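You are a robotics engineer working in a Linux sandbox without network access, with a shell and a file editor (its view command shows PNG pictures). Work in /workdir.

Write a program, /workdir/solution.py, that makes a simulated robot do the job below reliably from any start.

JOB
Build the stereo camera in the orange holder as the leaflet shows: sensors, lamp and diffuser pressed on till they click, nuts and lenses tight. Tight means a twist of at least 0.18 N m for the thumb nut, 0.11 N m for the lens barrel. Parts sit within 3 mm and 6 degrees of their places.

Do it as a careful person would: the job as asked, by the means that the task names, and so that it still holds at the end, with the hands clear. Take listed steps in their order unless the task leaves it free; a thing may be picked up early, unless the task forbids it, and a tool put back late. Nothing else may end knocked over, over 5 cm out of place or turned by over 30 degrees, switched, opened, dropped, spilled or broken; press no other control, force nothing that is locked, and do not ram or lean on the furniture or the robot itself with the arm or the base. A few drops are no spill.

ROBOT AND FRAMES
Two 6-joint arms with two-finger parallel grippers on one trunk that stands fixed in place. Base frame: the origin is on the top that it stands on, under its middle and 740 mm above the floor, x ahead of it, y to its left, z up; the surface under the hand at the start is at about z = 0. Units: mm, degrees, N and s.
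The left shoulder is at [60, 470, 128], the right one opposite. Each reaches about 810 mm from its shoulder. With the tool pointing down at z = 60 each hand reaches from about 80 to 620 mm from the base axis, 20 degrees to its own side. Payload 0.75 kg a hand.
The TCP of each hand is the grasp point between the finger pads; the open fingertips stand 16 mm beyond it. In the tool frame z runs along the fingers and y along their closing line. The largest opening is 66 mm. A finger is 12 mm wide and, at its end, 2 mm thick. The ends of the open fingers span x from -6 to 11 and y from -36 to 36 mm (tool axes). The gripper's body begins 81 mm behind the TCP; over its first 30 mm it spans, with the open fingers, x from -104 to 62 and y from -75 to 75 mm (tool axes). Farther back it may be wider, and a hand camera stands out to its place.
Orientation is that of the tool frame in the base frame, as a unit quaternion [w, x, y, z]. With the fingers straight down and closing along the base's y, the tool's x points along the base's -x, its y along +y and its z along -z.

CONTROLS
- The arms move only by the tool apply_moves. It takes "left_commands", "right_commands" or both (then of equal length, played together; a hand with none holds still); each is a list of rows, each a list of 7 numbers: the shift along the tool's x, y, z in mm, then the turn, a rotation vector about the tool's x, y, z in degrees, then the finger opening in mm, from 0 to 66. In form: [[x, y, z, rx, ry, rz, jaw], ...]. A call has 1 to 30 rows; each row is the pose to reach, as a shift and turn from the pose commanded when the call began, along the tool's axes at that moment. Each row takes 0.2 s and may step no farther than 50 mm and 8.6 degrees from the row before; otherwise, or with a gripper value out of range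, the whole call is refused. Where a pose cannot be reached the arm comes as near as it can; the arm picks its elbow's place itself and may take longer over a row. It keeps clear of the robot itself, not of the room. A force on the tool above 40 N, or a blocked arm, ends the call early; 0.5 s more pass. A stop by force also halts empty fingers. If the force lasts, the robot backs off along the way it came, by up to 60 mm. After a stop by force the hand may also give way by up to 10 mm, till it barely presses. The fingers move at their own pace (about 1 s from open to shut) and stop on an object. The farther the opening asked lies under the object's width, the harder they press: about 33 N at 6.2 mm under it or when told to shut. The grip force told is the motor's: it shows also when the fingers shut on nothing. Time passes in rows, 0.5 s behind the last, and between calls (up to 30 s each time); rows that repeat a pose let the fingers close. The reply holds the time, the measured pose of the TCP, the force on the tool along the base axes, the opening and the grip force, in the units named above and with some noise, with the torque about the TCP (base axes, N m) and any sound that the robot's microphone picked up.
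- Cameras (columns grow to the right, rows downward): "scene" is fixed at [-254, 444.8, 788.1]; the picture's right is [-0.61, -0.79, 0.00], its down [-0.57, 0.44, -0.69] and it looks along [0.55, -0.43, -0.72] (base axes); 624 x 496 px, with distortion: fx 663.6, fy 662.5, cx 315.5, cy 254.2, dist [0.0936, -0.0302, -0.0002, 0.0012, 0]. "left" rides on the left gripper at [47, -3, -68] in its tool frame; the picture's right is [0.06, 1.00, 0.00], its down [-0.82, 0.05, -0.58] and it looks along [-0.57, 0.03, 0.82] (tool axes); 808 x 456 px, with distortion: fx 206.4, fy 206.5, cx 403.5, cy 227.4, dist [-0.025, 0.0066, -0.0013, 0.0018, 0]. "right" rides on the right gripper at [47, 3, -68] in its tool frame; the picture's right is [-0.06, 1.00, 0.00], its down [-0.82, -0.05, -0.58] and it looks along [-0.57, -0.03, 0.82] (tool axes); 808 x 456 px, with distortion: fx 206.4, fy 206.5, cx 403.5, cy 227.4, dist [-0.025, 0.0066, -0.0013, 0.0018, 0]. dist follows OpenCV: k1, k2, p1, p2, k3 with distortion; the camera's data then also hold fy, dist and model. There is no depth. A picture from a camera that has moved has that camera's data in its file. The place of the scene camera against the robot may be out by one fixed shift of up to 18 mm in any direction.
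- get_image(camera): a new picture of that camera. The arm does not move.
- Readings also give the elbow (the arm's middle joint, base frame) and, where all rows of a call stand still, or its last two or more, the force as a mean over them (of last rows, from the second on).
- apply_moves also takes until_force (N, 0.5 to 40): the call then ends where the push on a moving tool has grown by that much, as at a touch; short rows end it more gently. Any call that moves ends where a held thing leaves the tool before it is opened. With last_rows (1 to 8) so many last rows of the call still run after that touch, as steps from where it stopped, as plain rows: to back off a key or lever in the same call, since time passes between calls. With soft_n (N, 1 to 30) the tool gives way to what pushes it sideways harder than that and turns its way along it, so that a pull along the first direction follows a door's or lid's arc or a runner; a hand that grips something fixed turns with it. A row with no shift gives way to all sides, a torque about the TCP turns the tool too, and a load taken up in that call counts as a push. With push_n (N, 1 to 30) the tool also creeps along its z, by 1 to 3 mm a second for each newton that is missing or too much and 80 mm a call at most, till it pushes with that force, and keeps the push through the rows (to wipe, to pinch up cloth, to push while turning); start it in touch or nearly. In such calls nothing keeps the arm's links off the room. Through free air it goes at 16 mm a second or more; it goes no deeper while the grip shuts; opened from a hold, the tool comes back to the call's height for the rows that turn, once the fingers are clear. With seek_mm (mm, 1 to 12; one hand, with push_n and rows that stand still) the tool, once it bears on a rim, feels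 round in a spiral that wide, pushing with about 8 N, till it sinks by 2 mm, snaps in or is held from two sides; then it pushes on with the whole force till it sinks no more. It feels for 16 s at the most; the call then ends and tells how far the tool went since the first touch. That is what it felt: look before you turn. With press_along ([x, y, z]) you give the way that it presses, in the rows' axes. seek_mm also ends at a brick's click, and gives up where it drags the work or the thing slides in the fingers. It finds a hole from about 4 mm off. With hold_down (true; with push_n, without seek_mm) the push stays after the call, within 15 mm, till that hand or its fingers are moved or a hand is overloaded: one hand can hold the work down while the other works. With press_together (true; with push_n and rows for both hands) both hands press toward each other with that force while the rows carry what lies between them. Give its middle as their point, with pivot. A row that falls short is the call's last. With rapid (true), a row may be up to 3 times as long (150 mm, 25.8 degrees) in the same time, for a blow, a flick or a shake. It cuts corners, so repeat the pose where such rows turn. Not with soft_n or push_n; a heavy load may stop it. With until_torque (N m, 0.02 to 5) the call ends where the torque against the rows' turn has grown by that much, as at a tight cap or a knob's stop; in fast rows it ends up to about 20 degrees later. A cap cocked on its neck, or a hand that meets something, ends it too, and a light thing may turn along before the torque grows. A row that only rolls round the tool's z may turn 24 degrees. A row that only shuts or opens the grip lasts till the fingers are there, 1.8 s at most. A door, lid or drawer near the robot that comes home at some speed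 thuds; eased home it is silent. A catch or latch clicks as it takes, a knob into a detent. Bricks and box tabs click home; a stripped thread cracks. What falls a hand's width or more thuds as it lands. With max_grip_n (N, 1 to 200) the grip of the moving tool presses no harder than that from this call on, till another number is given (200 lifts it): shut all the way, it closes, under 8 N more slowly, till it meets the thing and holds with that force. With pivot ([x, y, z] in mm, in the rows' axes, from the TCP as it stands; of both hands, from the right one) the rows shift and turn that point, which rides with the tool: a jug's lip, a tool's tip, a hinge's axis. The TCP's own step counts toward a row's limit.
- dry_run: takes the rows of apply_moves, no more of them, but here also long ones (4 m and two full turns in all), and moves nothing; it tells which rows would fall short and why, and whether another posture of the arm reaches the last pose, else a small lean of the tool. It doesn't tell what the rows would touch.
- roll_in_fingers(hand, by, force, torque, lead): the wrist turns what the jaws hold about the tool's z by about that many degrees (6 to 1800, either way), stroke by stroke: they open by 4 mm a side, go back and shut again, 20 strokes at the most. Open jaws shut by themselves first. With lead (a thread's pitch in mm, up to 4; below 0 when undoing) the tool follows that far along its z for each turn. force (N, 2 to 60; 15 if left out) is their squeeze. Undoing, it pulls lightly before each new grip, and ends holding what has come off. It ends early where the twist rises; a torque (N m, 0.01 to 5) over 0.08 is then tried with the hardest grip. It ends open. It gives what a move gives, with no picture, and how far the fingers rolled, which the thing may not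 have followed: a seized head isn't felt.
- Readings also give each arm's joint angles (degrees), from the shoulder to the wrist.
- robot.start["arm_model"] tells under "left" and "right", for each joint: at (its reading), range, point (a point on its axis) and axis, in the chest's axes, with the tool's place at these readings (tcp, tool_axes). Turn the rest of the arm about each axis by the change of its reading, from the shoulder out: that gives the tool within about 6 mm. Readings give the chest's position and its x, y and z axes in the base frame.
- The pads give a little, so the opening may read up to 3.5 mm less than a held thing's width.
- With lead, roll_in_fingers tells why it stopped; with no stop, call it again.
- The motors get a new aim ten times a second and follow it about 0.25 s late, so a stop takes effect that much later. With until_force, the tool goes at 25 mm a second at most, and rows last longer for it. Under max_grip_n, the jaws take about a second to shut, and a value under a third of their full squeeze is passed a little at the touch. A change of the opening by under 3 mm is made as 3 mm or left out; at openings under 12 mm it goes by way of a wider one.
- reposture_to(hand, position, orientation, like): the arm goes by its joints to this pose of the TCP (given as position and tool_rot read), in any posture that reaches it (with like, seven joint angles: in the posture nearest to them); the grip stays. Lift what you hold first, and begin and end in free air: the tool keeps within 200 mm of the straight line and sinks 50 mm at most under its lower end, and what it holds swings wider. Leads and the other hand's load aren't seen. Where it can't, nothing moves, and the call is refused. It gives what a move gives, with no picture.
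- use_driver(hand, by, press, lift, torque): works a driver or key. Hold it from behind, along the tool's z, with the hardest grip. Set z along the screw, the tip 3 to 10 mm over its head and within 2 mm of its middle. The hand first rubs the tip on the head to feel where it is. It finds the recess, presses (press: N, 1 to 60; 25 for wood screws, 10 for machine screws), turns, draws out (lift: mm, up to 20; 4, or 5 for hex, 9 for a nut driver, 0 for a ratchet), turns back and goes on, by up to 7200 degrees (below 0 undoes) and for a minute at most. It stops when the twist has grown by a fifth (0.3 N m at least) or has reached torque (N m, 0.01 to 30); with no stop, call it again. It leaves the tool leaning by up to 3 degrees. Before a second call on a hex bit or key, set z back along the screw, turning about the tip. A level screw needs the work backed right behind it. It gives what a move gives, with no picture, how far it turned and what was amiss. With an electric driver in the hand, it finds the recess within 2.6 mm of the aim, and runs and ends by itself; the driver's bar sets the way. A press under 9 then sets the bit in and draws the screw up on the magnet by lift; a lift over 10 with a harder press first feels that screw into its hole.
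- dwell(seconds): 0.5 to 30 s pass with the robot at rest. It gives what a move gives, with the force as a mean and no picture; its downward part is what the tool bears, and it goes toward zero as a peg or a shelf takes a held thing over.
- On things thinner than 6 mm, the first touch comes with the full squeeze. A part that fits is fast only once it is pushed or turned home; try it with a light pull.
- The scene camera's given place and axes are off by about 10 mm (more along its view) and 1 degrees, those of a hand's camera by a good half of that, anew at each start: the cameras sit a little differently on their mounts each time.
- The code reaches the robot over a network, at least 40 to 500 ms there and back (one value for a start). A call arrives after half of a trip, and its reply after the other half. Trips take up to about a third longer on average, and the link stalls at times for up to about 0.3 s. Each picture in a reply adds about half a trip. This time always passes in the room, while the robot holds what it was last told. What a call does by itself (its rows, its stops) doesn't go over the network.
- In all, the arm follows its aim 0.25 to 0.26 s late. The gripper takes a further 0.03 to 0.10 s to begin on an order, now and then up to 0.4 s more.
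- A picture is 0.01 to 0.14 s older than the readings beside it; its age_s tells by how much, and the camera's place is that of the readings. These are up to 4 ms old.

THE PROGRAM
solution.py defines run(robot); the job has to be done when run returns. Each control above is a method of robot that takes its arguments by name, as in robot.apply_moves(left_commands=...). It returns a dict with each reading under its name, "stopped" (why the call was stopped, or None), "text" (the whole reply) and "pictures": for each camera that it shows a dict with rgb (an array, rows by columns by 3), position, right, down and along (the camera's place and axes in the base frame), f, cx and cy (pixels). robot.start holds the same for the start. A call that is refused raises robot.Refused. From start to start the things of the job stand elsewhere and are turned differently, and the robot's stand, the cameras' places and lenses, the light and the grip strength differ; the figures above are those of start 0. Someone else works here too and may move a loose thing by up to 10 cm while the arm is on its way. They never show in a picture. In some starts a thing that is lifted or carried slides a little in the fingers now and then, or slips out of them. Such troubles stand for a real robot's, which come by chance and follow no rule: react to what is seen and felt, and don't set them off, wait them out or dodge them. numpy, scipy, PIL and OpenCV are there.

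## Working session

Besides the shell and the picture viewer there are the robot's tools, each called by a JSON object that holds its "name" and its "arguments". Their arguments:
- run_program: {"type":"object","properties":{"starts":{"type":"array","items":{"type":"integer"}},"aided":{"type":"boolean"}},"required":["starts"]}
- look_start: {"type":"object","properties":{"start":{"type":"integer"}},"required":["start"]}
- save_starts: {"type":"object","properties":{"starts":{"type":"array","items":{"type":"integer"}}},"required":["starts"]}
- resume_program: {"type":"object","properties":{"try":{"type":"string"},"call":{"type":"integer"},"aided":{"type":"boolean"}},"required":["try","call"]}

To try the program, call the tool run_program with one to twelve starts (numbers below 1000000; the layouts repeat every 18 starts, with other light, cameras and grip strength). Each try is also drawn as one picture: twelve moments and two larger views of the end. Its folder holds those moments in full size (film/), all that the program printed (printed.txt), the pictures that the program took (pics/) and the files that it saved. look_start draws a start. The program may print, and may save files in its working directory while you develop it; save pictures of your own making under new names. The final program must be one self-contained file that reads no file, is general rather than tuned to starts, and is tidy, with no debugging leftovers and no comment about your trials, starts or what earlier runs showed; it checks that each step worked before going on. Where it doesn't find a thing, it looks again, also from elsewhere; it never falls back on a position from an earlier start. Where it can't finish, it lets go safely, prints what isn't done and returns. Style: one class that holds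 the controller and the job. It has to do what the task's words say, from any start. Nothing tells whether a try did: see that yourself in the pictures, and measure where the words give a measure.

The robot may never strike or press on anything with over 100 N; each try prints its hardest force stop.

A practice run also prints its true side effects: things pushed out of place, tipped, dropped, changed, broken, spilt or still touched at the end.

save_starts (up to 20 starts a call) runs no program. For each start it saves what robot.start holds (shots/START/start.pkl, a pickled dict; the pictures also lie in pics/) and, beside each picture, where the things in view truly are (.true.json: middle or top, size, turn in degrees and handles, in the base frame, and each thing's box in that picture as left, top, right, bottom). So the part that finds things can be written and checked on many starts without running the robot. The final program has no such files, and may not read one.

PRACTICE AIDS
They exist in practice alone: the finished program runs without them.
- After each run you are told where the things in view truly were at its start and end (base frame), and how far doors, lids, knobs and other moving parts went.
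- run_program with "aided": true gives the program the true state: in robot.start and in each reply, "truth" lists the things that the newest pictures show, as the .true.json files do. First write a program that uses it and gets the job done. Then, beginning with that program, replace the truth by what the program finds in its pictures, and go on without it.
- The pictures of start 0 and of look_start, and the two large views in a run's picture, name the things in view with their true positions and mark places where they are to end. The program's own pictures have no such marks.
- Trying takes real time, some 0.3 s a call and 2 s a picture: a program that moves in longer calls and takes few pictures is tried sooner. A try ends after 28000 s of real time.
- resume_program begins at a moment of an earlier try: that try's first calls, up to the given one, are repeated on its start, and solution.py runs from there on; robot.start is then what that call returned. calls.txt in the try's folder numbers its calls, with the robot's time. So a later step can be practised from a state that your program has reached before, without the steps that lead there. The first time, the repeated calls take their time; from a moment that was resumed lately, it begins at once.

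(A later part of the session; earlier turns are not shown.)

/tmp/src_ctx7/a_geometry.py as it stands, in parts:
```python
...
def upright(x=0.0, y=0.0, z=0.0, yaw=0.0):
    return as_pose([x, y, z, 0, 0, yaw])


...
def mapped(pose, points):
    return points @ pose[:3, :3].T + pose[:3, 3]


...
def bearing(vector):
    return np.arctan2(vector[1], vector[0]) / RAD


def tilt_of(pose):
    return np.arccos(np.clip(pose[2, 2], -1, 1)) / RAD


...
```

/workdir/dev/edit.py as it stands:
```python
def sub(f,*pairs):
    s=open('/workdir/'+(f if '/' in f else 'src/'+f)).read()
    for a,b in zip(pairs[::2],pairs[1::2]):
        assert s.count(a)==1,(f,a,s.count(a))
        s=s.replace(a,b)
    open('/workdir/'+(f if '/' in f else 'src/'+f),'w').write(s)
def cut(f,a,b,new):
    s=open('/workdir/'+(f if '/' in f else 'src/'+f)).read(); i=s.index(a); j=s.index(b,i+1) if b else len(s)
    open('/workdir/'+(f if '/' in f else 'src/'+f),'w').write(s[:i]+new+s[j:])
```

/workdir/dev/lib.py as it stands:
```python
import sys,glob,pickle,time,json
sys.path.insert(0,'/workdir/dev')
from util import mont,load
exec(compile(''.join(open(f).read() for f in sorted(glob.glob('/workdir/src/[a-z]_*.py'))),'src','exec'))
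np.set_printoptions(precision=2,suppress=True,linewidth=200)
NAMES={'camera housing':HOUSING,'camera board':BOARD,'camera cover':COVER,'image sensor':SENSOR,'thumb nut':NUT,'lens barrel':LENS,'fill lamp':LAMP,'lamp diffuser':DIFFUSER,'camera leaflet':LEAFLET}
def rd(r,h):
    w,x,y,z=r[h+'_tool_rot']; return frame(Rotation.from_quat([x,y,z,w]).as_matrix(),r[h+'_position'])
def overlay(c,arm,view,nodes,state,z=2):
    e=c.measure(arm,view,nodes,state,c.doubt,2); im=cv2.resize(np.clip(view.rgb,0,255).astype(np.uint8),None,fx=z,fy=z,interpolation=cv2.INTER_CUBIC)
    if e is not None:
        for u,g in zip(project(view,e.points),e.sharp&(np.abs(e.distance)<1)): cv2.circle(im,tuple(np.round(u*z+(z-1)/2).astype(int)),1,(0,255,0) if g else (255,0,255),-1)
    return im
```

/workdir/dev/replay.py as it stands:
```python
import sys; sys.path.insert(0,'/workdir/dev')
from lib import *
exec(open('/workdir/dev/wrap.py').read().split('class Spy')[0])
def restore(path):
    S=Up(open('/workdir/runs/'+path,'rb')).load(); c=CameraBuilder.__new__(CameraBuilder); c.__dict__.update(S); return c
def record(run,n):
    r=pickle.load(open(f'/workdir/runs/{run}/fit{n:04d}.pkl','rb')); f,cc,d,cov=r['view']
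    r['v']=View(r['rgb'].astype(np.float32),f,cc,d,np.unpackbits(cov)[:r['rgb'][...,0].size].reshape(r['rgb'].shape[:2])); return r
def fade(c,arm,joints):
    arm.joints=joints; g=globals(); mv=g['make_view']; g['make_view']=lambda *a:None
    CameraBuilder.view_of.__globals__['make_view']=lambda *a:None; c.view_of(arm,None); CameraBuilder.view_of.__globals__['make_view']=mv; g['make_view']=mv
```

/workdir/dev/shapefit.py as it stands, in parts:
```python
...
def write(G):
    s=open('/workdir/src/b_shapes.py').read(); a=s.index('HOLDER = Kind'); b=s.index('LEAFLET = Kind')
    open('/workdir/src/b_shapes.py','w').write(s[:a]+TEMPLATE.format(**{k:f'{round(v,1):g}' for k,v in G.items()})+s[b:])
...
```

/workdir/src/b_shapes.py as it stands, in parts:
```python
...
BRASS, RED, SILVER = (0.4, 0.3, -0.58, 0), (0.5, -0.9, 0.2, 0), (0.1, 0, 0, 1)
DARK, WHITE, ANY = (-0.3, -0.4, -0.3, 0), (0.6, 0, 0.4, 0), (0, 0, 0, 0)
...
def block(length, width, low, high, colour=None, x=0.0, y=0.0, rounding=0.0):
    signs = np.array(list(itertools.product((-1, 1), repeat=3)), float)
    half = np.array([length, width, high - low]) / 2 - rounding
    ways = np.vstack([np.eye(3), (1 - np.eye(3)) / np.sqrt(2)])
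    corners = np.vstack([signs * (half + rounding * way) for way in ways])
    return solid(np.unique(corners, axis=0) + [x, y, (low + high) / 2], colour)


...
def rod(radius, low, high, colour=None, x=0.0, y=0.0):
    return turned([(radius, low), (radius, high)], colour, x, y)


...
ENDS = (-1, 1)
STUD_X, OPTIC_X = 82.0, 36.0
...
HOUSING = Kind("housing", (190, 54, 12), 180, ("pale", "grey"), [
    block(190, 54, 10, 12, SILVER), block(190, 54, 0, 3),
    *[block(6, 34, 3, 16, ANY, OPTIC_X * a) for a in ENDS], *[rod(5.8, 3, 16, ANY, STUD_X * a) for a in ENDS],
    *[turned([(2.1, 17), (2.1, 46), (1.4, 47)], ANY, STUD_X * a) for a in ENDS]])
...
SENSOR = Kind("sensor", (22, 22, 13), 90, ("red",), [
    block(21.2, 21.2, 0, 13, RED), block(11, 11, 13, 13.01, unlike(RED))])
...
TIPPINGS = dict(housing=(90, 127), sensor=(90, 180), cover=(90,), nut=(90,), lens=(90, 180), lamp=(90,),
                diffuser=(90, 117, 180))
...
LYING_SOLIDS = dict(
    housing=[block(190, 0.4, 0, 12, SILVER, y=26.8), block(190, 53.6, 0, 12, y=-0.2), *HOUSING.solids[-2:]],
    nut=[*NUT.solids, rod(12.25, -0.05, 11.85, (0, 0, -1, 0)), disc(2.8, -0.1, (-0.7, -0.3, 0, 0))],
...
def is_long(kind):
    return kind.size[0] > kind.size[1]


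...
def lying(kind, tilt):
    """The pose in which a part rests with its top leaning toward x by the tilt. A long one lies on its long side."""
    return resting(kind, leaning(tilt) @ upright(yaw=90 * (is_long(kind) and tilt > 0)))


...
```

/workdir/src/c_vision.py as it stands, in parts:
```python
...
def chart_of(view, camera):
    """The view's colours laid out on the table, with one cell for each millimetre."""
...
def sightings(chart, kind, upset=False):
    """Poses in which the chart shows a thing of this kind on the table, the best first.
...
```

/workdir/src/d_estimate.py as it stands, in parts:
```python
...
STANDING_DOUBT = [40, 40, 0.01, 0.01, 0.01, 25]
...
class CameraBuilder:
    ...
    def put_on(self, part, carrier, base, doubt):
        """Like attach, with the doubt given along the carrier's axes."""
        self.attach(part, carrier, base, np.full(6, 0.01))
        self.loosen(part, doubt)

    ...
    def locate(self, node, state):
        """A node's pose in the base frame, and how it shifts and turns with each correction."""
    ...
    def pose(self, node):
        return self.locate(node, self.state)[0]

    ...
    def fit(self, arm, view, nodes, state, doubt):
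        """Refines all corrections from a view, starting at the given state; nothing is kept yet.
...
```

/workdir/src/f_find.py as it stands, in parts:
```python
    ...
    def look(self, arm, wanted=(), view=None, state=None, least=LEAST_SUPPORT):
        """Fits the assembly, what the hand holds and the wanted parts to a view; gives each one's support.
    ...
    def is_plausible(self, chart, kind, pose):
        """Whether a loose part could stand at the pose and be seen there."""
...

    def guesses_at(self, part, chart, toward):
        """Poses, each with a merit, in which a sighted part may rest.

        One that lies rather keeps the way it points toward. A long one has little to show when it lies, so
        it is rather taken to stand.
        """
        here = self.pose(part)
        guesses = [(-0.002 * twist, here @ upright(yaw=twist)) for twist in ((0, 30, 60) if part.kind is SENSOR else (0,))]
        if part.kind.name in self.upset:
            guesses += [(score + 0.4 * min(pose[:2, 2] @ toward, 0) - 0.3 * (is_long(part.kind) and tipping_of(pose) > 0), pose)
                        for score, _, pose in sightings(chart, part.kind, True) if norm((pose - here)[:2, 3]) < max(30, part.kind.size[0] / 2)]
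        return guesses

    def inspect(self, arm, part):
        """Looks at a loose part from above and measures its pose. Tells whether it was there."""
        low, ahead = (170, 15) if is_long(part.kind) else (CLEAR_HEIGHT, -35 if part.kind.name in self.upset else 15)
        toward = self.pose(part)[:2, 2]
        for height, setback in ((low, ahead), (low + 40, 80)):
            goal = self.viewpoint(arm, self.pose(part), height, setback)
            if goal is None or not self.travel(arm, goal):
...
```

```bash
cd /workdir; cat dev/t6.py dev/exp27.py dev/wrap.py dev/edit.py dev/brief.sh dev/exp22.py dev/marks.txt dev/full.py; ls runs | tail -30
```

```text
from replay import *
import time
ims=[];labs=[]
for run,mark,ns in (('038_start77',14,(47,49,53,55,65,73,90,92,108)),('040_start72',31,(34,37,39,41,57,59,65)),('040_start75',40,(44,47,51,53)),('040_start78',35,(38,41,60,66,68,72)),('040_start80',32,(34,)),('039_start72',28,(32,34,49)),('039_start73',32,(36,))):
    c=restore(f'{run}/{mark}.pkl'); c.__dict__.setdefault('table',(np.array([-80,-590]),np.array([600,590]))); c.upset={'housing'}; part=c.parts[0]
    for n in ns:
        r=record(run,n); arm=c.arms[r['hand']=='right']; fade(c,arm,r['joints']); v=r['v']
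        c.put_on(part,None,upright(0,600),STANDING_DOUBT); c.look(arm,view=v); t0=time.time()
        ch=chart_of(v,c.pose(arm.camera)); S=[s for s in sightings(ch,HOUSING,True) if c.is_plausible(ch,HOUSING,s.pose)]
        tr=[(t['tilt'],t['centre'][:2],t['yaw']) for t in r['truth'] if 'housing' in t['name']]
        im=np.clip(v.rgb,0,255).astype(np.uint8); txt=''
        if S:
            c.put_on(part,None,S[0].pose,STANDING_DOUBT); G=c.guesses_at(part,ch,np.zeros(2)); c.try_guesses(arm,v,part,G,STANDING_DOUBT)
            F=c.fit(arm,v,[part],c.state,c.doubt); p=c.locate(part,F.state)[0]; im=overlay(c,arm,v,[part],F.state,2)
            txt=f'{S[0].score:.2f} n{len(G)} -> sup {F.support[0]:.2f} t{tilt_of(p):.0f} to {bearing(p[:2,2]):.0f} {mapped(p,np.array([0,0,23.5]))[:2].round()}'
        print(run[-2:],n,txt,tr,f'{time.time()-t0:.1f}s'); f'{run[-2:]}:{n}' in sys.argv and (ims.append(im[:560,450:1150]), labs.append(f'{run[-2:]}:{n}'))
mont(ims,3,'/workdir/v/a.png',0.7,labs)
class Tip(Dev):
    wrong = False
    def put_tipped(s, arm):
        part = s.held_by(arm)
        attitude = max((pointing_down() @ leaning(lean) @ s.hold_of(arm, part) for lean in range(-48, 49)), key=tilt_of)
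        attitude = upright(yaw=-yaw_of(attitude @ upright(yaw=-90)) - 90) @ resting(part.kind, attitude)
        for spot in itertools.chain(s.free_spots(part, s.arms), s.free_spots(part, [arm])):
            job = Job(arm, part, None, s.seat_for(arm, part, None, spot, attitude), None)
            if job.seat is not None and s.travel(arm, s.goal_for(job, 35)) or not s.holds(arm): break
        else: s.log('NO DROP'); return s.put_down(arm)
        s.glide(arm, s.goal_for(job, -1.5), pace=4); s.bear_down(arm, 3)
        s.set_jaw(arm, arm.grip.width + 13); s.glide(arm, s.pose(arm.tool) @ upright(z=-45), pace=5)
        s.put_on(part, None, spot, STANDING_DOUBT); s.upset.add(part.kind.name); s.let_go(arm)
    def push_over(s, arm, part, spot):
        if s.wrong:
            s.wrong = False; s.put_on(part, arm.tool, s.hold_of(arm, part) @ as_pose([0, 0, 0, 180, 0, 0]), HELD_DOUBT); s.log('WRONG way')
            spot = upright(*s.pose(part)[:2, 3], 0, yaw_of(spot))
        Dev.push_over(s, arm, part, spot)
    def inspect(s, arm, part):
        r = Dev.inspect(s, arm, part)
        t = [t for t in s.robot.truth if part.kind.name in t['name']]
        if r: p = s.pose(part); s.log('SEEN', part.kind.name, round(tilt_of(p)), 'to', round(bearing(p[:2, 2])), p[:2, 3].round(), 'sup', round(part.support, 2), 'true', [(k['tilt'], k['centre'], k['yaw']) for k in t])
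        else: s.log('SEEN not', part.kind.name, 'true', [(k['tilt'], k['centre'], k['yaw']) for k in t])
        return r
def run(robot):
    import traceback
    c = Tip(robot)
    try:
        c.survey(); c.log('TABLE', c.table)
        start = int(os.getcwd().split('start')[-1])
        for kind in (HOUSING, COVER):
            c.search(kind); part = c.loose(kind)[0]
            grips_for = lambda part: [Grip(6 if kind is HOUSING else 23, g.width, (90,), (l, -l), g.x) for l in (42, 36) for g in SPARE_GRIPS[kind.name]]
            for k in range(3):
                arm = next((a for a in c.arms if c.first_grip(a, part, grips_for(part))), None)
                if arm and c.fetch(arm, part, grips_for): break
                if not arm: c.bring_near(part)
            if not c.hand_of(part): continue
            c.put_tipped(arm); c.mark('dropped ' + kind.name); c.wrong = kind is HOUSING
            for k in range(6):
                c.empty_hands()
                if part.base is None: c.search(kind)
                if part.base is None: c.log('LOST'); break
                if not tipping_of(c.pose(part)):
                    arm = min(c.arms, key=lambda arm: radius_of(arm.chain, c.pose(part))); c.make_room(arm); arm.jaw = 66
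                    if c.inspect(arm, part) and not tipping_of(c.pose(part)): c.log('STANDS after', k); break
                if part.base is not None: c.bring_near(part)
        c.stand_clear(); c.log('END')
    except Exception: c.log('CRASH', traceback.format_exc()[-1500:]); print('DEV CRASH')


# ================= development wrapper =================
import pickle, time, os, glob, io, sys
np.set_printoptions(precision=2, suppress=True, linewidth=220)
KINDS = {k.name: k for k in list(globals().values()) if isinstance(k, Kind)}
class Pk(pickle.Pickler):
    def persistent_id(s, o):
        if isinstance(o, Kind): return ('kind', o.name)
        if isinstance(o, Chain): return ('chain', tuple(o))
        if isinstance(o, Chart): return ('none', 0)
        if isinstance(o, Grip): return ('grip', tuple(o))
        if isinstance(o, Step): return ('step', STEPS.index(o))
class Up(pickle.Unpickler):
    def persistent_load(s, p): return KINDS[p[1]] if p[0] == 'kind' else STEPS[p[1]] if p[0] == 'step' else Chain(*p[1]) if p[0] == 'chain' else Grip(*p[1]) if p[0] == 'grip' else None
class Spy:
    def __init__(s, robot, n=0): s.r = robot; s.n = n; s.start = robot.start; s.Refused = robot.Refused; s.truth = robot.start.get('truth'); s.f = open('log.txt', 'w'); s.t = 0
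    def __getattr__(s, name):
        def f(**k):
            r = getattr(s.r, name)(**k); s.n += 1; s.truth = r.get('truth') or s.truth; s.t = r.get('time_s', s.t)
            if name == 'get_image': s.pic = r['pictures'][k['camera']]
            else:
                known = ('position', 'tool_rot', 'wrist_force', 'ft_torque', 'width', 'finger_force', 'joint angles', 'elbow', 'mean force', 'axes', 'time_s', 'stopped', 'text', 'pictures', 'truth', 'z of', 'so far', 'z of', 'travel')
                ex = {a: b for a, b in r.items() if not a.endswith(known)}
                if [a for a in ex if 'allow' not in a] or r.get('stopped'): s.log('   *', name, (r.get('stopped') or '')[:110], {a: b for a, b in ex.items() if 'stopped' not in a and 'allow' not in a})
            return r
        return f
    def log(s, *a): print(f'{s.n} {s.t:.0f}s', *a, file=s.f, flush=True)
class Dev(CameraBuilder):
    def __init__(s, robot, mark=None):
        if mark:
            s.__dict__.update(Up(open('/workdir/runs/' + mark, 'rb')).load()); s.robot = Spy(robot, s.calls); s.note(robot.start); s.__dict__.setdefault('upset', set()); s.__dict__.setdefault('table', (np.array([-80, -590]), np.array([600, 590])))
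        else: CameraBuilder.__init__(s, Spy(robot))
        s.log = s.robot.log; s.records = []
    def mark(s, name):
        s.calls = s.robot.n
        Pk(open(f'{s.robot.n}.pkl', 'wb')).dump({k: v for k, v in s.__dict__.items() if k not in ('robot', 'log', 'records', 'job')}); s.log('MARK', name)
    def fit(s, arm, view, nodes, state, doubt):
        F = CameraBuilder.fit(s, arm, view, nodes, state, doubt); cam = s.locate(arm.camera, F.state)[0]
        if sys._getframe(1).f_code.co_name == 'try_guesses': return F
        if doubt is not s.doubt and F.overall <= max(s.overall + 0.08, 0.65): return F
        s.overall = F.overall
        s.log('  fit' if doubt is s.doubt else '  LOOSEfit', arm.hand[0], f'{F.overall:.2f}', 'd', pose_gap(s.locate(arm.tool, F.state)[0], s.pose(arm.tool)).round(1), *[f'{n.kind.name[:4]}:{q:.2f}' for n, q in zip(nodes, F.support) if q > 0 or n.carrier is arm.tool])
        e = s.measure(arm, view, nodes, F.state, doubt, 2)
        rec = dict(n=s.robot.n, hand=arm.hand, rgb=np.clip(view.rgb, 0, 255).astype(np.uint8), view=(view.focal, view.centre, view.distortion, np.packbits(view.covered)), joints=arm.joints, tool=s.locate(arm.tool, F.state)[0], cam=cam, sway=F.state[arm.tool.slot],
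                   items=[(n.kind.name, inv(cam) @ s.locate(n, F.state)[0], q) for n, q in zip(nodes, F.support)], truth=s.robot.truth,
                   dots=None if e is None else (project(view, e.points), e.sharp & (np.abs(e.distance) < 1)))
        pickle.dump(rec, open(f'fit{s.robot.n:04d}.pkl', 'wb'))
        return F
    def follow(s, arm, path):
        q0, c0, b = arm.joints.copy(), inverse(arm.chain, arm.aim, arm.joints), np.zeros(6)
        r = CameraBuilder.follow(s, arm, path)
        pickle.dump(dict(n=s.robot.n, hand=arm.hand, q0=q0, c0=c0, bias=b, path=np.array(path), q=arm.joints, c=inverse(arm.chain, arm.aim, arm.joints), ok=r, by=sys._getframe(1).f_code.co_name,
                         held=s.held_by(arm) and s.held_by(arm).kind.name, chain=tuple(arm.chain), F=s.reply[arm.hand+'_wrist_force']), open('moves.pkl', 'ab'))
        return r
    def trace(s, tag, job=None):
        job = job or s.job; s.log('  ', tag, as_six(s.misfit(job)).round(1), s.state_of(job.arm))
    def wiggle_down(s, *a): s.trace('hover'); CameraBuilder.wiggle_down(s, *a); s.trace('wiggled')
    def lower(s, job):
        s.job = job; s.mark('high ' + job.part.kind.name); r = CameraBuilder.lower(s, job); s.trace(f'lowered {r}'); s.truth(job.part.kind.name); return r
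    def carry_out(s, step, place):
        s.task = [(t, p) for t in STEPS for p in t.places].index((step, place)); s.mark(f'task {s.task} {step.kind.name}'); return CameraBuilder.carry_out(s, step, place)
    def release(s, job):
        s.trace('release'); r = CameraBuilder.release(s, job); s.truth(job.part.kind.name); return r
    def is_seated(s, job):
        r = CameraBuilder.is_seated(s, job); s.log('  seated', r, job.part.kind.name, round(job.part.support, 2), as_six(s.misfit(job)).round(1)); return r
    def run_down(s, job):
        s.log('  from tool', (inv(s.pose(job.carrier) @ job.seat) @ s.pose(job.arm.tool))[:3, 3].round(1), s.state_of(job.arm))
        r = CameraBuilder.run_down(s, job); s.log('  stroke', round(r[0]), r[1], s.twist_on(job.arm), 'h', s.misfit(job)[2, 3].round(1), 'tool', (inv(s.pose(job.carrier) @ job.seat) @ s.pose(job.arm.tool))[:3, 3].round(1), s.state_of(job.arm)); return r
    def twist_on(s, arm): return s.reply[arm.hand + '_ft_torque'][2]
    def tighten(s, job):
        s.truth(job.part.kind.name); a = s.room_to_roll(job.arm); h = s.misfit(job)[2, 3].round(1); t = (inv(s.pose(job.carrier) @ job.seat) @ s.pose(job.arm.tool))[:3, 3].round(1)
        r = CameraBuilder.tighten(s, job); s.log('  tighten', r, 'by', round(a - s.room_to_roll(job.arm)), s.twist_on(job.arm), 'h', h, 'tool', t, s.state_of(job.arm)); return r
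    def truth(s, name): s.robot.truth and s.log('   truth', *[f"{t['centre'][:2]}z{t['foot_top_z'][0]} {t['yaw']} t{t['tilt']}".replace('.0', '') for t in s.robot.truth if name in t['name']])
    def check_hold(s, arm, part):
        h = s.hold_of(arm, part); b = part.base; s.quiet = 0; r = CameraBuilder.check_hold(s, arm, part)
        if part.base is not b or not r: s.log('  SLID', r, pose_gap(s.hold_of(arm, part), h).round(1), 'w', arm.width)
        return r
    def state_of(s, arm):
        r = s.reply; h = arm.hand
        return f"F{np.array(r[h+'_wrist_force']).round()} w{arm.width} g{r[h+'_finger_force']}"
def traced(name):
    def f(s, *a, **k):
        r = getattr(CameraBuilder, name)(s, *a, **k); arm = a[0] if a and hasattr(a[0], 'hand') else None; ex = []
        for x in a[1:] if arm else a:
            if isinstance(x, np.ndarray) and x.shape == (4, 4) and arm: ex += [x[:3, 3].round(), 'gap', pose_gap(x, s.pose(arm.tool)).round(1)]
            elif isinstance(x, (Job, Step)): pass
            elif isinstance(x, Grip): ex += [f'grip{x.width}/{len(x.leans)}']
            elif hasattr(x, 'kind'): ex += [x.kind.name, None if x.base is None else as_six(inv(s.pose(x.carrier)) @ s.pose(x) if x.carrier is None or s.is_built(x) else inv(s.pose(x)) @ s.pose(x.carrier) @ np.diag([-1, 1, -1, 1])).round(1)]
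            elif isinstance(x, Kind): ex += [x.name]
            elif isinstance(x, (int, float)): ex += [round(x, 1)]
        s.log(name, arm.hand[0] if arm else '', *ex, '->', r if isinstance(r, (bool, np.bool_, type(None), float, str, int)) else '.', s.state_of(arm) if arm and name not in ('travel', 'inspect') else ''); return r
    setattr(Dev, name, f)
for name in 'travel inspect pick survey install bring_near put_down leave_behind lay press level screw bear_down'.split():
    if hasattr(CameraBuilder, name): traced(name)
def sub(f,*pairs):
    s=open('/workdir/'+(f if '/' in f else 'src/'+f)).read()
    for a,b in zip(pairs[::2],pairs[1::2]):
        assert s.count(a)==1,(f,a,s.count(a))
        s=s.replace(a,b)
    open('/workdir/'+(f if '/' in f else 'src/'+f),'w').write(s)
def cut(f,a,b,new):
    s=open('/workdir/'+(f if '/' in f else 'src/'+f)).read(); i=s.index(a); j=s.index(b,i+1) if b else len(s)
    open('/workdir/'+(f if '/' in f else 'src/'+f),'w').write(s[:i]+new+s[j:])
#!/bin/bash
# brief.sh run : key events of each start
for d in /workdir/runs/$1*; do echo "== $(basename $d) $(tail -1 $d/printed.txt | cut -c1-100) $(tail -1 $d/log.txt | cut -c1-30)"; grep -E -A${A:-0} --no-group-separator -e "${2:--> False|SLID|\*|CRASH|tighten False|bring_near|lowered False|seated False}" $d/log.txt | grep -v "'snap'\|torque grew\|twist against" | cut -c1-${W:-150} | head -${N:-30}; done
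def run(robot):
    import traceback
    MARKS = {k: v for k, v in (l.split() for l in open('/workdir/dev/marks.txt'))}
    c = Dev(robot, MARKS[os.getcwd().split('start')[-1]])
    for a in c.arms: a.grip = getattr(a, 'grip', None)
    try:
        for step, place in [(t, p) for t in STEPS for p in t.places][c.task:c.task + int(MARKS.get('n', 99))]:
            if not c.carry_out(step, place): break
        c.stand_clear(); c.log('END', c.faults)
    except Exception: c.log('CRASH', traceback.format_exc()[-1500:]); print('DEV CRASH')
14 033_start14/169.pkl
15 033_start15/166.pkl
65 033_start65/270.pkl
def run(robot):
    import traceback
    c = Dev(robot)
    try: c.build(); c.log('END')
    except Exception: c.log('CRASH', traceback.format_exc()[-1500:]); print('DEV CRASH')
035_start0
035_start1
035_start13
035_start2
035_start3
035_start9
036_start14
037_start14
038_start72
038_start73
038_start74
038_start75
038_start76
038_start77
038_start78
038_start79
038_start80
038_start82
038_start83
038_start84
039_start72
039_start73
039_start74
039_start75
039_start78
039_start83
040_start72
040_start75
040_start78
040_start80
```

```bash
cd /workdir; cat > /tmp/e1.py <<'E'
import sys; sys.path.insert(0,'/workdir/dev')
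from edit import *
sub('b_shapes.py','housing=[block(190, 0.4, 0, 12, SILVER, y=26.8), block(190, 53.6, 0, 12, y=-0.2), *HOUSING.solids[-2:]],',
 'housing=[block(187, 0.4, 0, 14, SILVER, y=26.8), block(187, 53.6, 0, 12, y=-0.2),\n             *[rod(2.1, 17, 45, ANY, STUD_X * a) for a in ENDS]],')
E
python3 /tmp/e1.py; ./build.sh dev/wrap.py dev/exp27.py; cd dev; python3 t6.py 77:47 77:49 77:65 72:37 75:53 72:34
```

```text
77 47  [(127, [182.0, 18.0], -90.0)] 0.2s
77 49  [(127, [182.0, 18.0], -90.0)] 0.2s
77 53 0.65 n13 -> sup 0.15 t0 to -170 [205.  16.] [(127, [182.0, 18.0], -90.0)] 0.8s
77 55 0.70 n7 -> sup 0.14 t0 to -101 [212.  18.] [(127, [182.0, 18.0], -90.0)] 0.6s
77 65 0.64 n13 -> sup 0.20 t0 to -169 [217.  19.] [(127, [182.0, 18.0], -90.0)] 0.8s
77 73 0.53 n19 -> sup 0.55 t127 to 180 [185.  21.] [(127, [182.0, 18.0], -90.0)] 0.8s
77 90 0.75 n7 -> sup 0.20 t0 to -28 [217.  21.] [(127, [182.0, 18.0], -90.0)] 0.5s
77 92 0.70 n7 -> sup 0.23 t0 to -103 [211.  15.] [(127, [182.0, 18.0], -90.0)] 0.6s
77 108 0.87 n13 -> sup 0.14 t0 to 100 [216.  17.] [(127, [182.0, 18.0], -90.0)] 0.8s
72 34 0.71 n49 -> sup 0.90 t90 to -30 [181.  20.] [(90, [182.0, 19.0], 60.0)] 1.6s
72 37 0.74 n13 -> sup 0.47 t0 to -45 [170.  24.] [(90, [182.0, 19.0], 60.0)] 0.9s
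72 39 0.66 n41 -> sup 0.83 t90 to -30 [182.  20.] [(90, [182.0, 19.0], 60.0)] 1.3s
72 41  [(90, [182.0, 19.0], 60.0)] 0.2s
72 57 0.78 n25 -> sup 0.38 t0 to -88 [505.  43.] [(90, [182.0, 19.0], 60.0)] 1.1s
72 59  [(90, [182.0, 19.0], 60.0)] 0.2s
72 65 0.72 n37 -> sup 0.91 t90 to -30 [181.  21.] [(90, [182.0, 19.0], 60.0)] 1.4s
75 44 0.74 n49 -> sup 0.88 t90 to 150 [151.  36.] [(90, [151.0, 37.0], -120.0)] 1.5s
75 47 0.82 n37 -> sup 0.93 t90 to 150 [154.  38.] [(90, [151.0, 37.0], -120.0)] 1.4s
75 51 0.78 n49 -> sup 0.77 t90 to 150 [153.  38.] [(90, [151.0, 37.0], -120.0)] 1.6s
75 53 0.69 n13 -> sup 0.21 t0 to 90 [183.  21.] [(90, [151.0, 37.0], -120.0)] 0.9s
78 38 0.90 n46 -> sup 0.84 t90 to -0 [197.   2.] [(90, [200.0, 5.0], 90.0)] 1.6s
78 41 0.87 n40 -> sup 0.86 t90 to -0 [197.   2.] [(90, [200.0, 5.0], 90.0)] 1.5s
78 60 0.85 n49 -> sup 0.32 t127 to 150 [239. -34.] [(116, [240.0, -31.0], 60.0)] 1.7s
78 66 0.78 n49 -> sup 0.76 t127 to 150 [239. -32.] [(116, [240.0, -31.0], 60.0)] 1.6s
78 68 0.82 n49 -> sup 0.58 t90 to -30 [250. -39.] [(116, [240.0, -31.0], 60.0)] 2.0s
78 72 0.74 n49 -> sup 0.63 t127 to 150 [238. -33.] [(116, [240.0, -31.0], 60.0)] 1.5s
80 34 0.79 n49 -> sup 0.85 t90 to -1 [199.   0.] [(90, [204.0, 2.0], -90.0)] 1.5s
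72 32 0.97 n13 -> sup 0.43 t0 to 55 [192.  -5.] [(0, [180.0, -3.0], 176.0)] 0.8s
72 34 0.97 n13 -> sup 0.80 t0 to 149 [178.  -2.] [(0, [180.0, -3.0], 176.0)] 0.8s
72 49 0.94 n13 -> sup 0.83 t0 to -93 [180.  -1.] [(0, [182.0, -1.0], -120.0)] 0.8s
73 36 0.99 n13 -> sup 0.87 t0 to -91 [154. -18.] [(0, [150.0, -17.0], -93.0)] 0.8s
```

View /workdir/v/a.png

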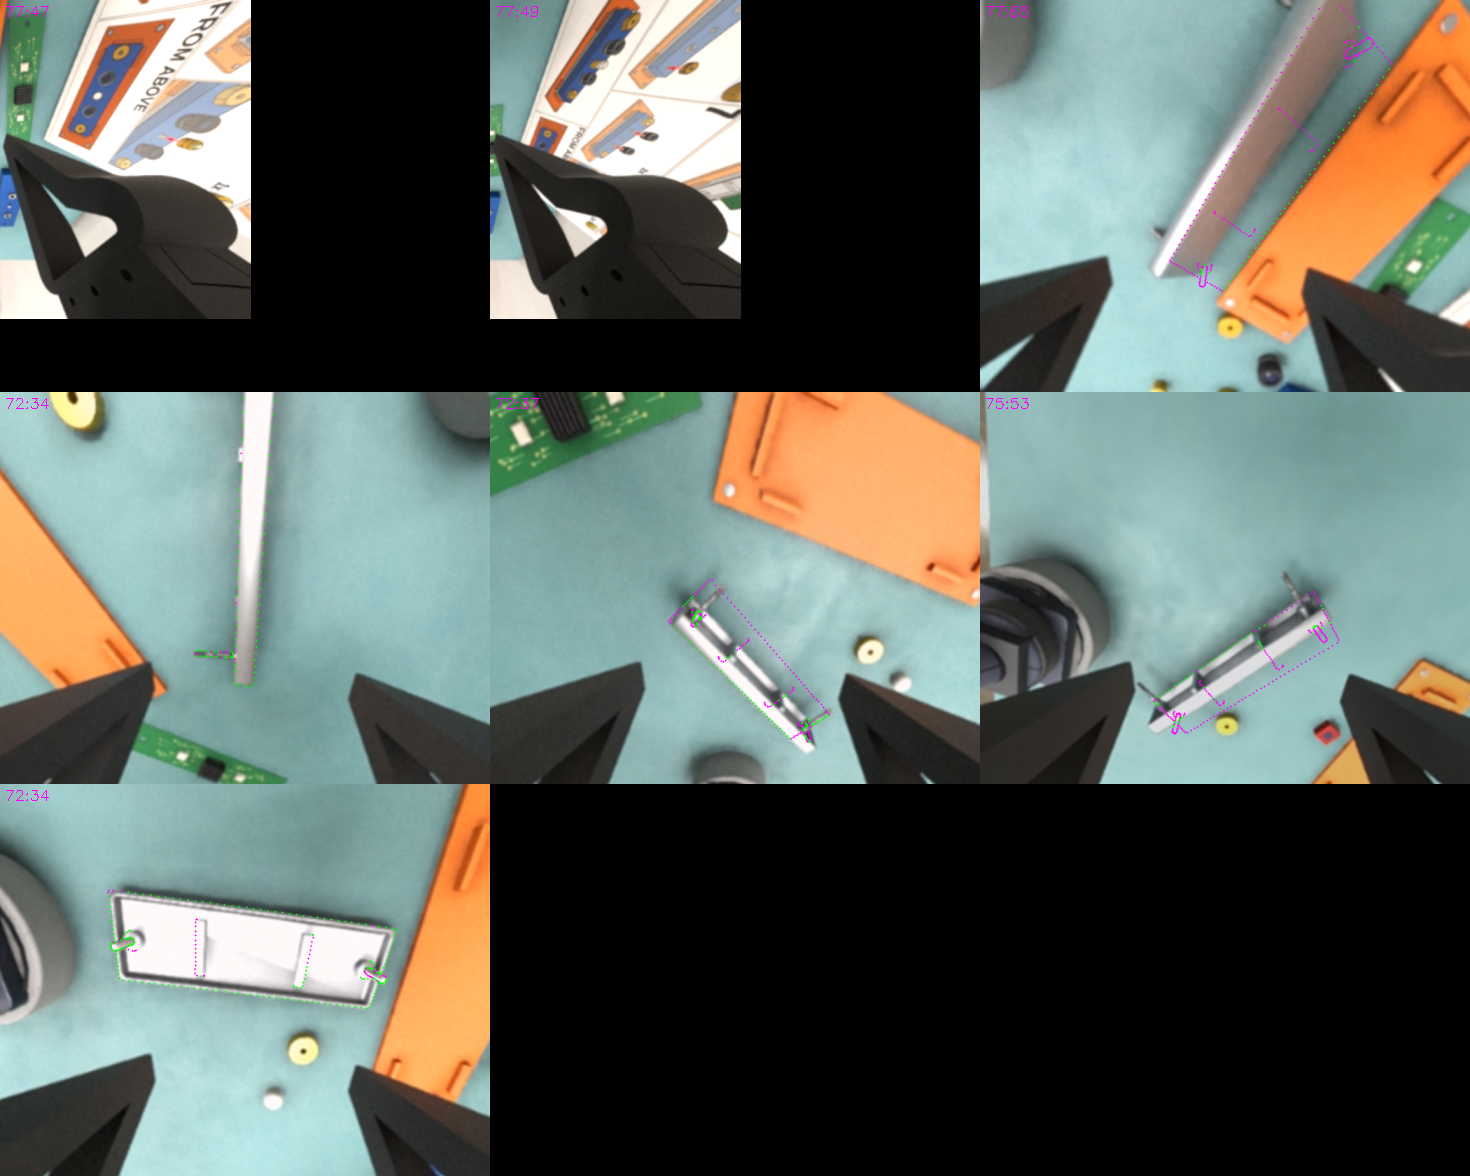

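```bash
cd /workdir/dev; cat > t8.py <<'E'
from replay import *
import time
ims=[];labs=[]
for run,mark,ns in (('038_start77',14,(53,55,65,73,90,92,108)),('040_start72',31,(34,37,39,57,65)),('040_start75',40,(44,47,51,53)),('040_start78',35,(38,41,60,66,68,72)),('040_start80',32,(34,)),('039_start72',28,(32,34,49)),('039_start73',32,(36,))):
    c=restore(f'{run}/{mark}.pkl'); c.__dict__.setdefault('table',(np.array([-80,-590]),np.array([600,590]))); c.upset={'housing'}; part=c.parts[0]
    for n in ns:
        r=record(run,n); arm=c.arms[r['hand']=='right']; fade(c,arm,r['joints']); v=r['v']
        c.put_on(part,None,upright(0,600),STANDING_DOUBT); c.look(arm,view=v); t0=time.time()
        ch=chart_of(v,c.pose(arm.camera)); S=[s for s in sightings(ch,HOUSING,True) if c.is_plausible(ch,HOUSING,s.pose)]
        tr=[(t['tilt'],t['centre'][:2],t['yaw']) for t in r['truth'] if 'housing' in t['name']]
        if not S: continue
        here=S[0].pose; along=upright(*here[:2,3],0,bearing(here[:2,0]))
        out=[]
        for tilt in (0,90,127):
          for yaw in ((90,270) if tilt else (90,)):
            best=(0,None)
            for sh in range(-48,49,16):
                g=along@upright(yaw=yaw)@upright(sh)@(lying(HOUSING,tilt) if tilt else upright(yaw=90))
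                c.put_on(part,None,g,STANDING_DOUBT); F=c.fit(arm,v,[part],c.state,c.doubt)
                if F.support[0]>best[0]: best=F.support[0],c.locate(part,F.state)[0]
            p=best[1]
            out.append(f't{tilt} to{bearing(p[:2,2]) if tilt else 0:.0f} {best[0]:.2f} {mapped(p,np.array([0,0,23.5]))[:2].round()}' if p is not None else '-')
        print(run[-2:],n,f'{S[0].score:.2f} t{tilt_of(here):.0f} z{c.pose(arm.tool)[2,3]:.0f}|',' | '.join(out),tr,f'{time.time()-t0:.1f}s')
E
python3 t8.py
```

```text
77 53 0.65 t0 z171| t0 to0 0.28 [162.  28.] | t90 to-180 0.35 [211.  25.] | t90 to-0 0.43 [257.  16.] | t127 to180 0.50 [186.  21.] | t127 to-0 0.47 [237.  18.] [(127, [182.0, 18.0], -90.0)] 2.0s
77 55 0.71 t0 z208| t0 to0 0.37 [243.   3.] | t90 to180 0.48 [164.  20.] | t90 to-0 0.48 [196.  20.] | t127 to180 0.87 [185.  19.] | t127 to-0 0.76 [180.  19.] [(127, [182.0, 18.0], -90.0)] 2.2s
77 65 0.64 t0 z171| t0 to0 0.27 [244.   3.] | t90 to180 0.37 [164.  22.] | t90 to-0 0.41 [253.  20.] | t127 to180 0.74 [185.  21.] | t127 to-0 0.57 [179.  17.] [(127, [182.0, 18.0], -90.0)] 2.1s
77 73 0.53 t127 z174| t0 to0 0.30 [245.  -0.] | t90 to0 0.38 [255.  12.] | t90 to180 0.38 [164.  21.] | t127 to0 0.48 [235.   9.] | t127 to180 0.57 [185.  21.] [(127, [182.0, 18.0], -90.0)] 2.0s
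77 90 0.77 t0 z169| t0 to0 0.22 [166.   6.] | t90 to-180 0.32 [217.  26.] | t90 to0 0.54 [250.  31.] | t127 to180 0.62 [184.  19.] | t127 to-0 0.42 [179.  21.] [(127, [182.0, 18.0], -90.0)] 1.9s
77 92 0.70 t0 z210| t0 to0 0.40 [243.   4.] | t90 to180 0.48 [163.  21.] | t90 to-0 0.55 [196.  22.] | t127 to180 0.86 [184.  20.] | t127 to0 0.94 [304.  34.] [(127, [182.0, 18.0], -90.0)] 1.7s
77 108 0.87 t0 z210| t0 to0 0.29 [217.  18.] | t90 to-180 0.32 [163.  20.] | t90 to8 0.29 [245.  25.] | t127 to180 0.73 [185.  21.] | t127 to0 0.52 [179.  20.] [(127, [182.0, 18.0], -90.0)] 1.9s
72 34 0.71 t90 z170| t0 to0 0.31 [182.  16.] | t90 to150 0.70 [153.  36.] | t90 to-30 0.90 [182.  20.] | t127 to150 0.45 [170.  31.] | t127 to-30 0.46 [166.  35.] [(90, [182.0, 19.0], 60.0)] 1.6s
72 37 0.74 t0 z209| t0 to0 0.48 [171.  24.] | t90 to150 0.59 [154.  36.] | t90 to-30 0.75 [183.  20.] | t127 to150 0.59 [184.  20.] | t127 to-30 0.72 [163.  30.] [(90, [182.0, 19.0], 60.0)] 1.6s
72 39 0.66 t90 z171| t0 to0 0.33 [184.  23.] | t90 to-30 0.82 [182.  21.] | t90 to150 0.64 [154.  37.] | t127 to-30 0.50 [162.  27.] | t127 to150 0.40 [171.  25.] [(90, [182.0, 19.0], 60.0)] 1.2s
72 57 0.76 t90 z170| t0 to0 0.26 [188.  23.] | t90 to150 0.61 [153.  36.] | t90 to-30 0.81 [182.  20.] | t127 to151 0.37 [171.  29.] | t127 to-28 0.34 [167.  33.] [(90, [182.0, 19.0], 60.0)] 1.3s
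72 65 0.72 t90 z210| t0 to0 0.30 [160.  29.] | t90 to-30 0.94 [181.  21.] | t90 to150 0.59 [153.  38.] | t127 to-30 0.51 [163.  31.] | t127 to150 0.72 [171.  26.] [(90, [182.0, 19.0], 60.0)] 1.7s
75 44 0.74 t90 z170| t0 to0 0.31 [147.  36.] | t90 to150 0.88 [151.  36.] | t90 to-30 0.63 [180.  20.] | t127 to150 0.47 [174.  34.] | t127 to-31 0.33 [165.  35.] [(90, [151.0, 37.0], -120.0)] 1.7s
75 47 0.82 t127 z210| t0 to0 0.25 [167.  25.] | t90 to150 0.94 [154.  38.] | t90 to-30 0.57 [182.  22.] | t127 to148 0.39 [167.  30.] | t127 to-30 0.65 [162.  30.] [(90, [151.0, 37.0], -120.0)] 2.2s
75 51 0.78 t90 z170| t0 to0 0.30 [154.  42.] | t90 to-30 0.53 [182.  22.] | t90 to150 0.80 [154.  38.] | t127 to-30 0.41 [166.  29.] | t127 to150 0.39 [170.  25.] [(90, [151.0, 37.0], -120.0)] 1.9s
75 53 0.69 t0 z211| t0 to0 0.44 [164.  30.] | t90 to150 0.83 [152.  38.] | t90 to-30 0.66 [180.  21.] | t127 to150 0.79 [171.  26.] | t127 to-30 0.61 [147.  36.] [(90, [151.0, 37.0], -120.0)] 1.9s
78 38 0.90 t90 z170| t0 to0 0.28 [203.  -3.] | t90 to-0 0.85 [197.   2.] | t90 to179 0.50 [163.   2.] | t127 to-0 0.43 [182.   4.] | t127 to-179 0.23 [184.   4.] [(90, [200.0, 5.0], 90.0)] 1.9s
78 41 0.87 t90 z171| t0 to0 0.32 [203.  -2.] | t90 to-0 0.86 [197.   2.] | t90 to180 0.49 [164.   3.] | t127 to0 0.52 [265.   2.] | t127 to180 0.36 [183.   1.] [(90, [200.0, 5.0], 90.0)] 1.8s
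78 60 0.85 t127 z169| t0 to0 0.20 [269. -38.] | t90 to-0 0.44 [289. -28.] | t90 to150 0.31 [220. -24.] | t127 to-30 0.49 [231. -32.] | t127 to150 0.33 [239. -34.] [(116, [240.0, -31.0], 60.0)] 1.8s
78 66 0.78 t127 z170| t0 to0 0.28 [261. -33.] | t90 to-30 0.47 [248. -41.] | t90 to150 0.45 [221. -23.] | t127 to-29 0.55 [235. -29.] | t127 to150 0.78 [239. -32.] [(116, [240.0, -31.0], 60.0)] 1.9s
78 68 0.82 t90 z208| t0 to0 0.30 [254. -37.] | t90 to-30 0.59 [250. -39.] | t90 to150 0.52 [221. -24.] | t127 to-29 0.50 [233. -31.] | t127 to150 0.65 [238. -33.] [(116, [240.0, -31.0], 60.0)] 2.0s
78 72 0.74 t90 z170| t0 to0 0.32 [262. -25.] | t90 to-30 0.59 [249. -40.] | t90 to150 0.56 [221. -23.] | t127 to-30 0.53 [234. -29.] | t127 to150 0.64 [238. -33.] [(116, [240.0, -31.0], 60.0)] 1.6s
80 34 0.79 t90 z173| t0 to0 0.32 [203.   4.] | t90 to-1 0.85 [199.   0.] | t90 to179 0.66 [166.   2.] | t127 to-1 0.46 [182.  -5.] | t127 to179 0.42 [185.  -1.] [(90, [204.0, 2.0], -90.0)] 1.4s
72 32 0.97 t0 z210| t0 to0 0.56 [184.  -5.] | t90 to-94 0.45 [178.  17.] | t90 to86 0.51 [179.  17.] | t127 to-94 0.49 [184.  -4.] | t127 to86 0.38 [182.  -5.] [(0, [180.0, -3.0], 176.0)] 1.7s
72 34 0.97 t0 z169| t0 to0 0.81 [178.  -2.] | t90 to-94 0.46 [172.   2.] | t90 to86 0.49 [175.  -7.] | t127 to-94 0.46 [190. -14.] | t127 to86 0.43 [177. -17.] [(0, [180.0, -3.0], 176.0)] 1.8s
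72 49 0.94 t0 z172| t0 to0 0.84 [180.  -1.] | t90 to150 0.43 [170. -16.] | t90 to-30 0.46 [173. -17.] | t127 to150 0.46 [161.  -7.] | t127 to-30 0.45 [186. -21.] [(0, [182.0, -1.0], -120.0)] 1.6s
73 36 0.99 t0 z170| t0 to0 0.87 [154. -18.] | t90 to177 0.48 [166. -20.] | t90 to-3 0.57 [158. -20.] | t127 to177 0.38 [175. -31.] | t127 to-3 0.39 [136. -29.] [(0, [150.0, -17.0], -93.0)] 1.2s
```

```bash
cd /workdir; cat > /tmp/e1.py <<'E'
import sys; sys.path.insert(0,'/workdir/dev')
from edit import *
cut('f_find.py','    def guesses_at','    def inspect','''    def guesses_at(self, part, chart, toward):
        """Poses, each with a merit, in which a sighted part may rest.

        The patch of a long one that was upset tells little more than its line. A small one that lies
        rather keeps the way it points toward.
        """
        kind, here = part.kind, self.pose(part)
        guesses = [(-0.002 * twist, here @ upright(yaw=twist)) for twist in ((0, 30, 60) if kind is SENSOR else (0,))]
        if kind.name not in self.upset:
            return guesses
        if is_long(kind):
            line = upright(*here[:2, 3], 0, bearing(here[:2, 0]))
            rests = [(0, 0), *itertools.product(TIPPINGS.get(kind.name, ()), (90, 270))]
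            return [(0.15 * (tilt == 0), line @ upright(0, shift, 0, side) @ lying(kind, tilt))
                    for tilt, side in rests for shift in range(-32, 33, 16)]
        return guesses + [(score + 0.4 * min(pose[:2, 2] @ toward, 0), pose)
                          for score, _, pose in sightings(chart, kind, True) if norm((pose - here)[:2, 3]) < 30]

''')
E
python3 /tmp/e1.py; ./build.sh dev/wrap.py dev/exp27.py; grep -n "SEEN\|WRONG\|MARK\|pick\|put_down" runs/040_start78/log.txt | cut -c1-200 | head -50
```

```text
15:17 47s SEEN housing 0 to 172 [ 93. 192.] sup 0.88 true [(0, [96.0, 197.0, 24.0], 67.0)]
18:26 68s pick l housing [-36.    8.6  25.6 -32.8 -32.8 -85.6] grip6/2 -> True F[ 0. -0. -4.] w5.2 g29.7
21:35 93s MARK dropped housing
26:38 104s SEEN housing 90 to -1 [175.   2.] sup 0.6 true [(90, [200.0, 5.0, 27.0], 90.0)]
31:41 116s SEEN housing 90 to 0 [175.   2.] sup 0.55 true [(90, [200.0, 5.0, 27.0], 90.0)]
34:48 135s pick l housing [  -2.6   21.4    6.     0.1 -127.2 -127.2] grip12/1 -> True F[-2.  9. -5.] w9.8 g30.0
38:53 147s WRONG way
39:57 158s put_down l -> None F[-2.  5. -3.] w48.6 g0.1
47:62 174s SEEN not housing true [(116, [240.0, -31.0, 20.0], 60.0)]
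54:68 187s SEEN housing 90 to -30 [231. -25.] sup 0.57 true [(116, [240.0, -31.0, 20.0], 60.0)]
57:70 192s pick r housing [231.2 -24.9  27.   80.8  47.1  47.1] grip12/1 -> False F[ 1.  2. -2.] w50.0 g0.1
62:72 196s SEEN housing 90 to -30 [228. -32.] sup 0.62 true [(116, [240.0, -31.0, 20.0], 60.0)]
65:74 201s pick r housing [227.7 -31.6  27.   80.9  46.9  46.9] grip12/1 -> False F[-3. -5. -1.] w50.0 g0.1
70:76 204s SEEN housing 90 to -30 [227. -33.] sup 0.67 true [(116, [240.0, -31.0, 20.0], 60.0)]
73:78 209s pick r housing [227.2 -32.6  27.   80.9  46.9  46.9] grip12/1 -> False F[-0.  0. -0.] w50.0 g0.1
78:80 213s SEEN housing 90 to -30 [227. -33.] sup 0.65 true [(116, [240.0, -31.0, 20.0], 60.0)]
81:82 218s pick r housing [227.2 -32.7  27.   80.9  46.9  46.9] grip12/1 -> False F[-1. -5. -2.] w50.0 g0.2
86:84 224s SEEN cover 0 to -134 [ 495. -328.] sup 0.8 true [(0, [497.0, -325.0, 15.0], 175.0)]
90:91 242s pick r cover [-36.    8.6  41.  -33.1 -33.1 -85.5] grip16/2 -> True F[ 1.  0. -1.] w0.0 g23.4
93:102 275s MARK dropped cover
97:105 285s SEEN not cover true [(0, [498.0, -323.0, 15.0], 176.0)]
103:110 301s SEEN cover 0 to -4 [ 496. -325.] sup 1.0 true [(0, [498.0, -323.0, 15.0], 176.0)]
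```

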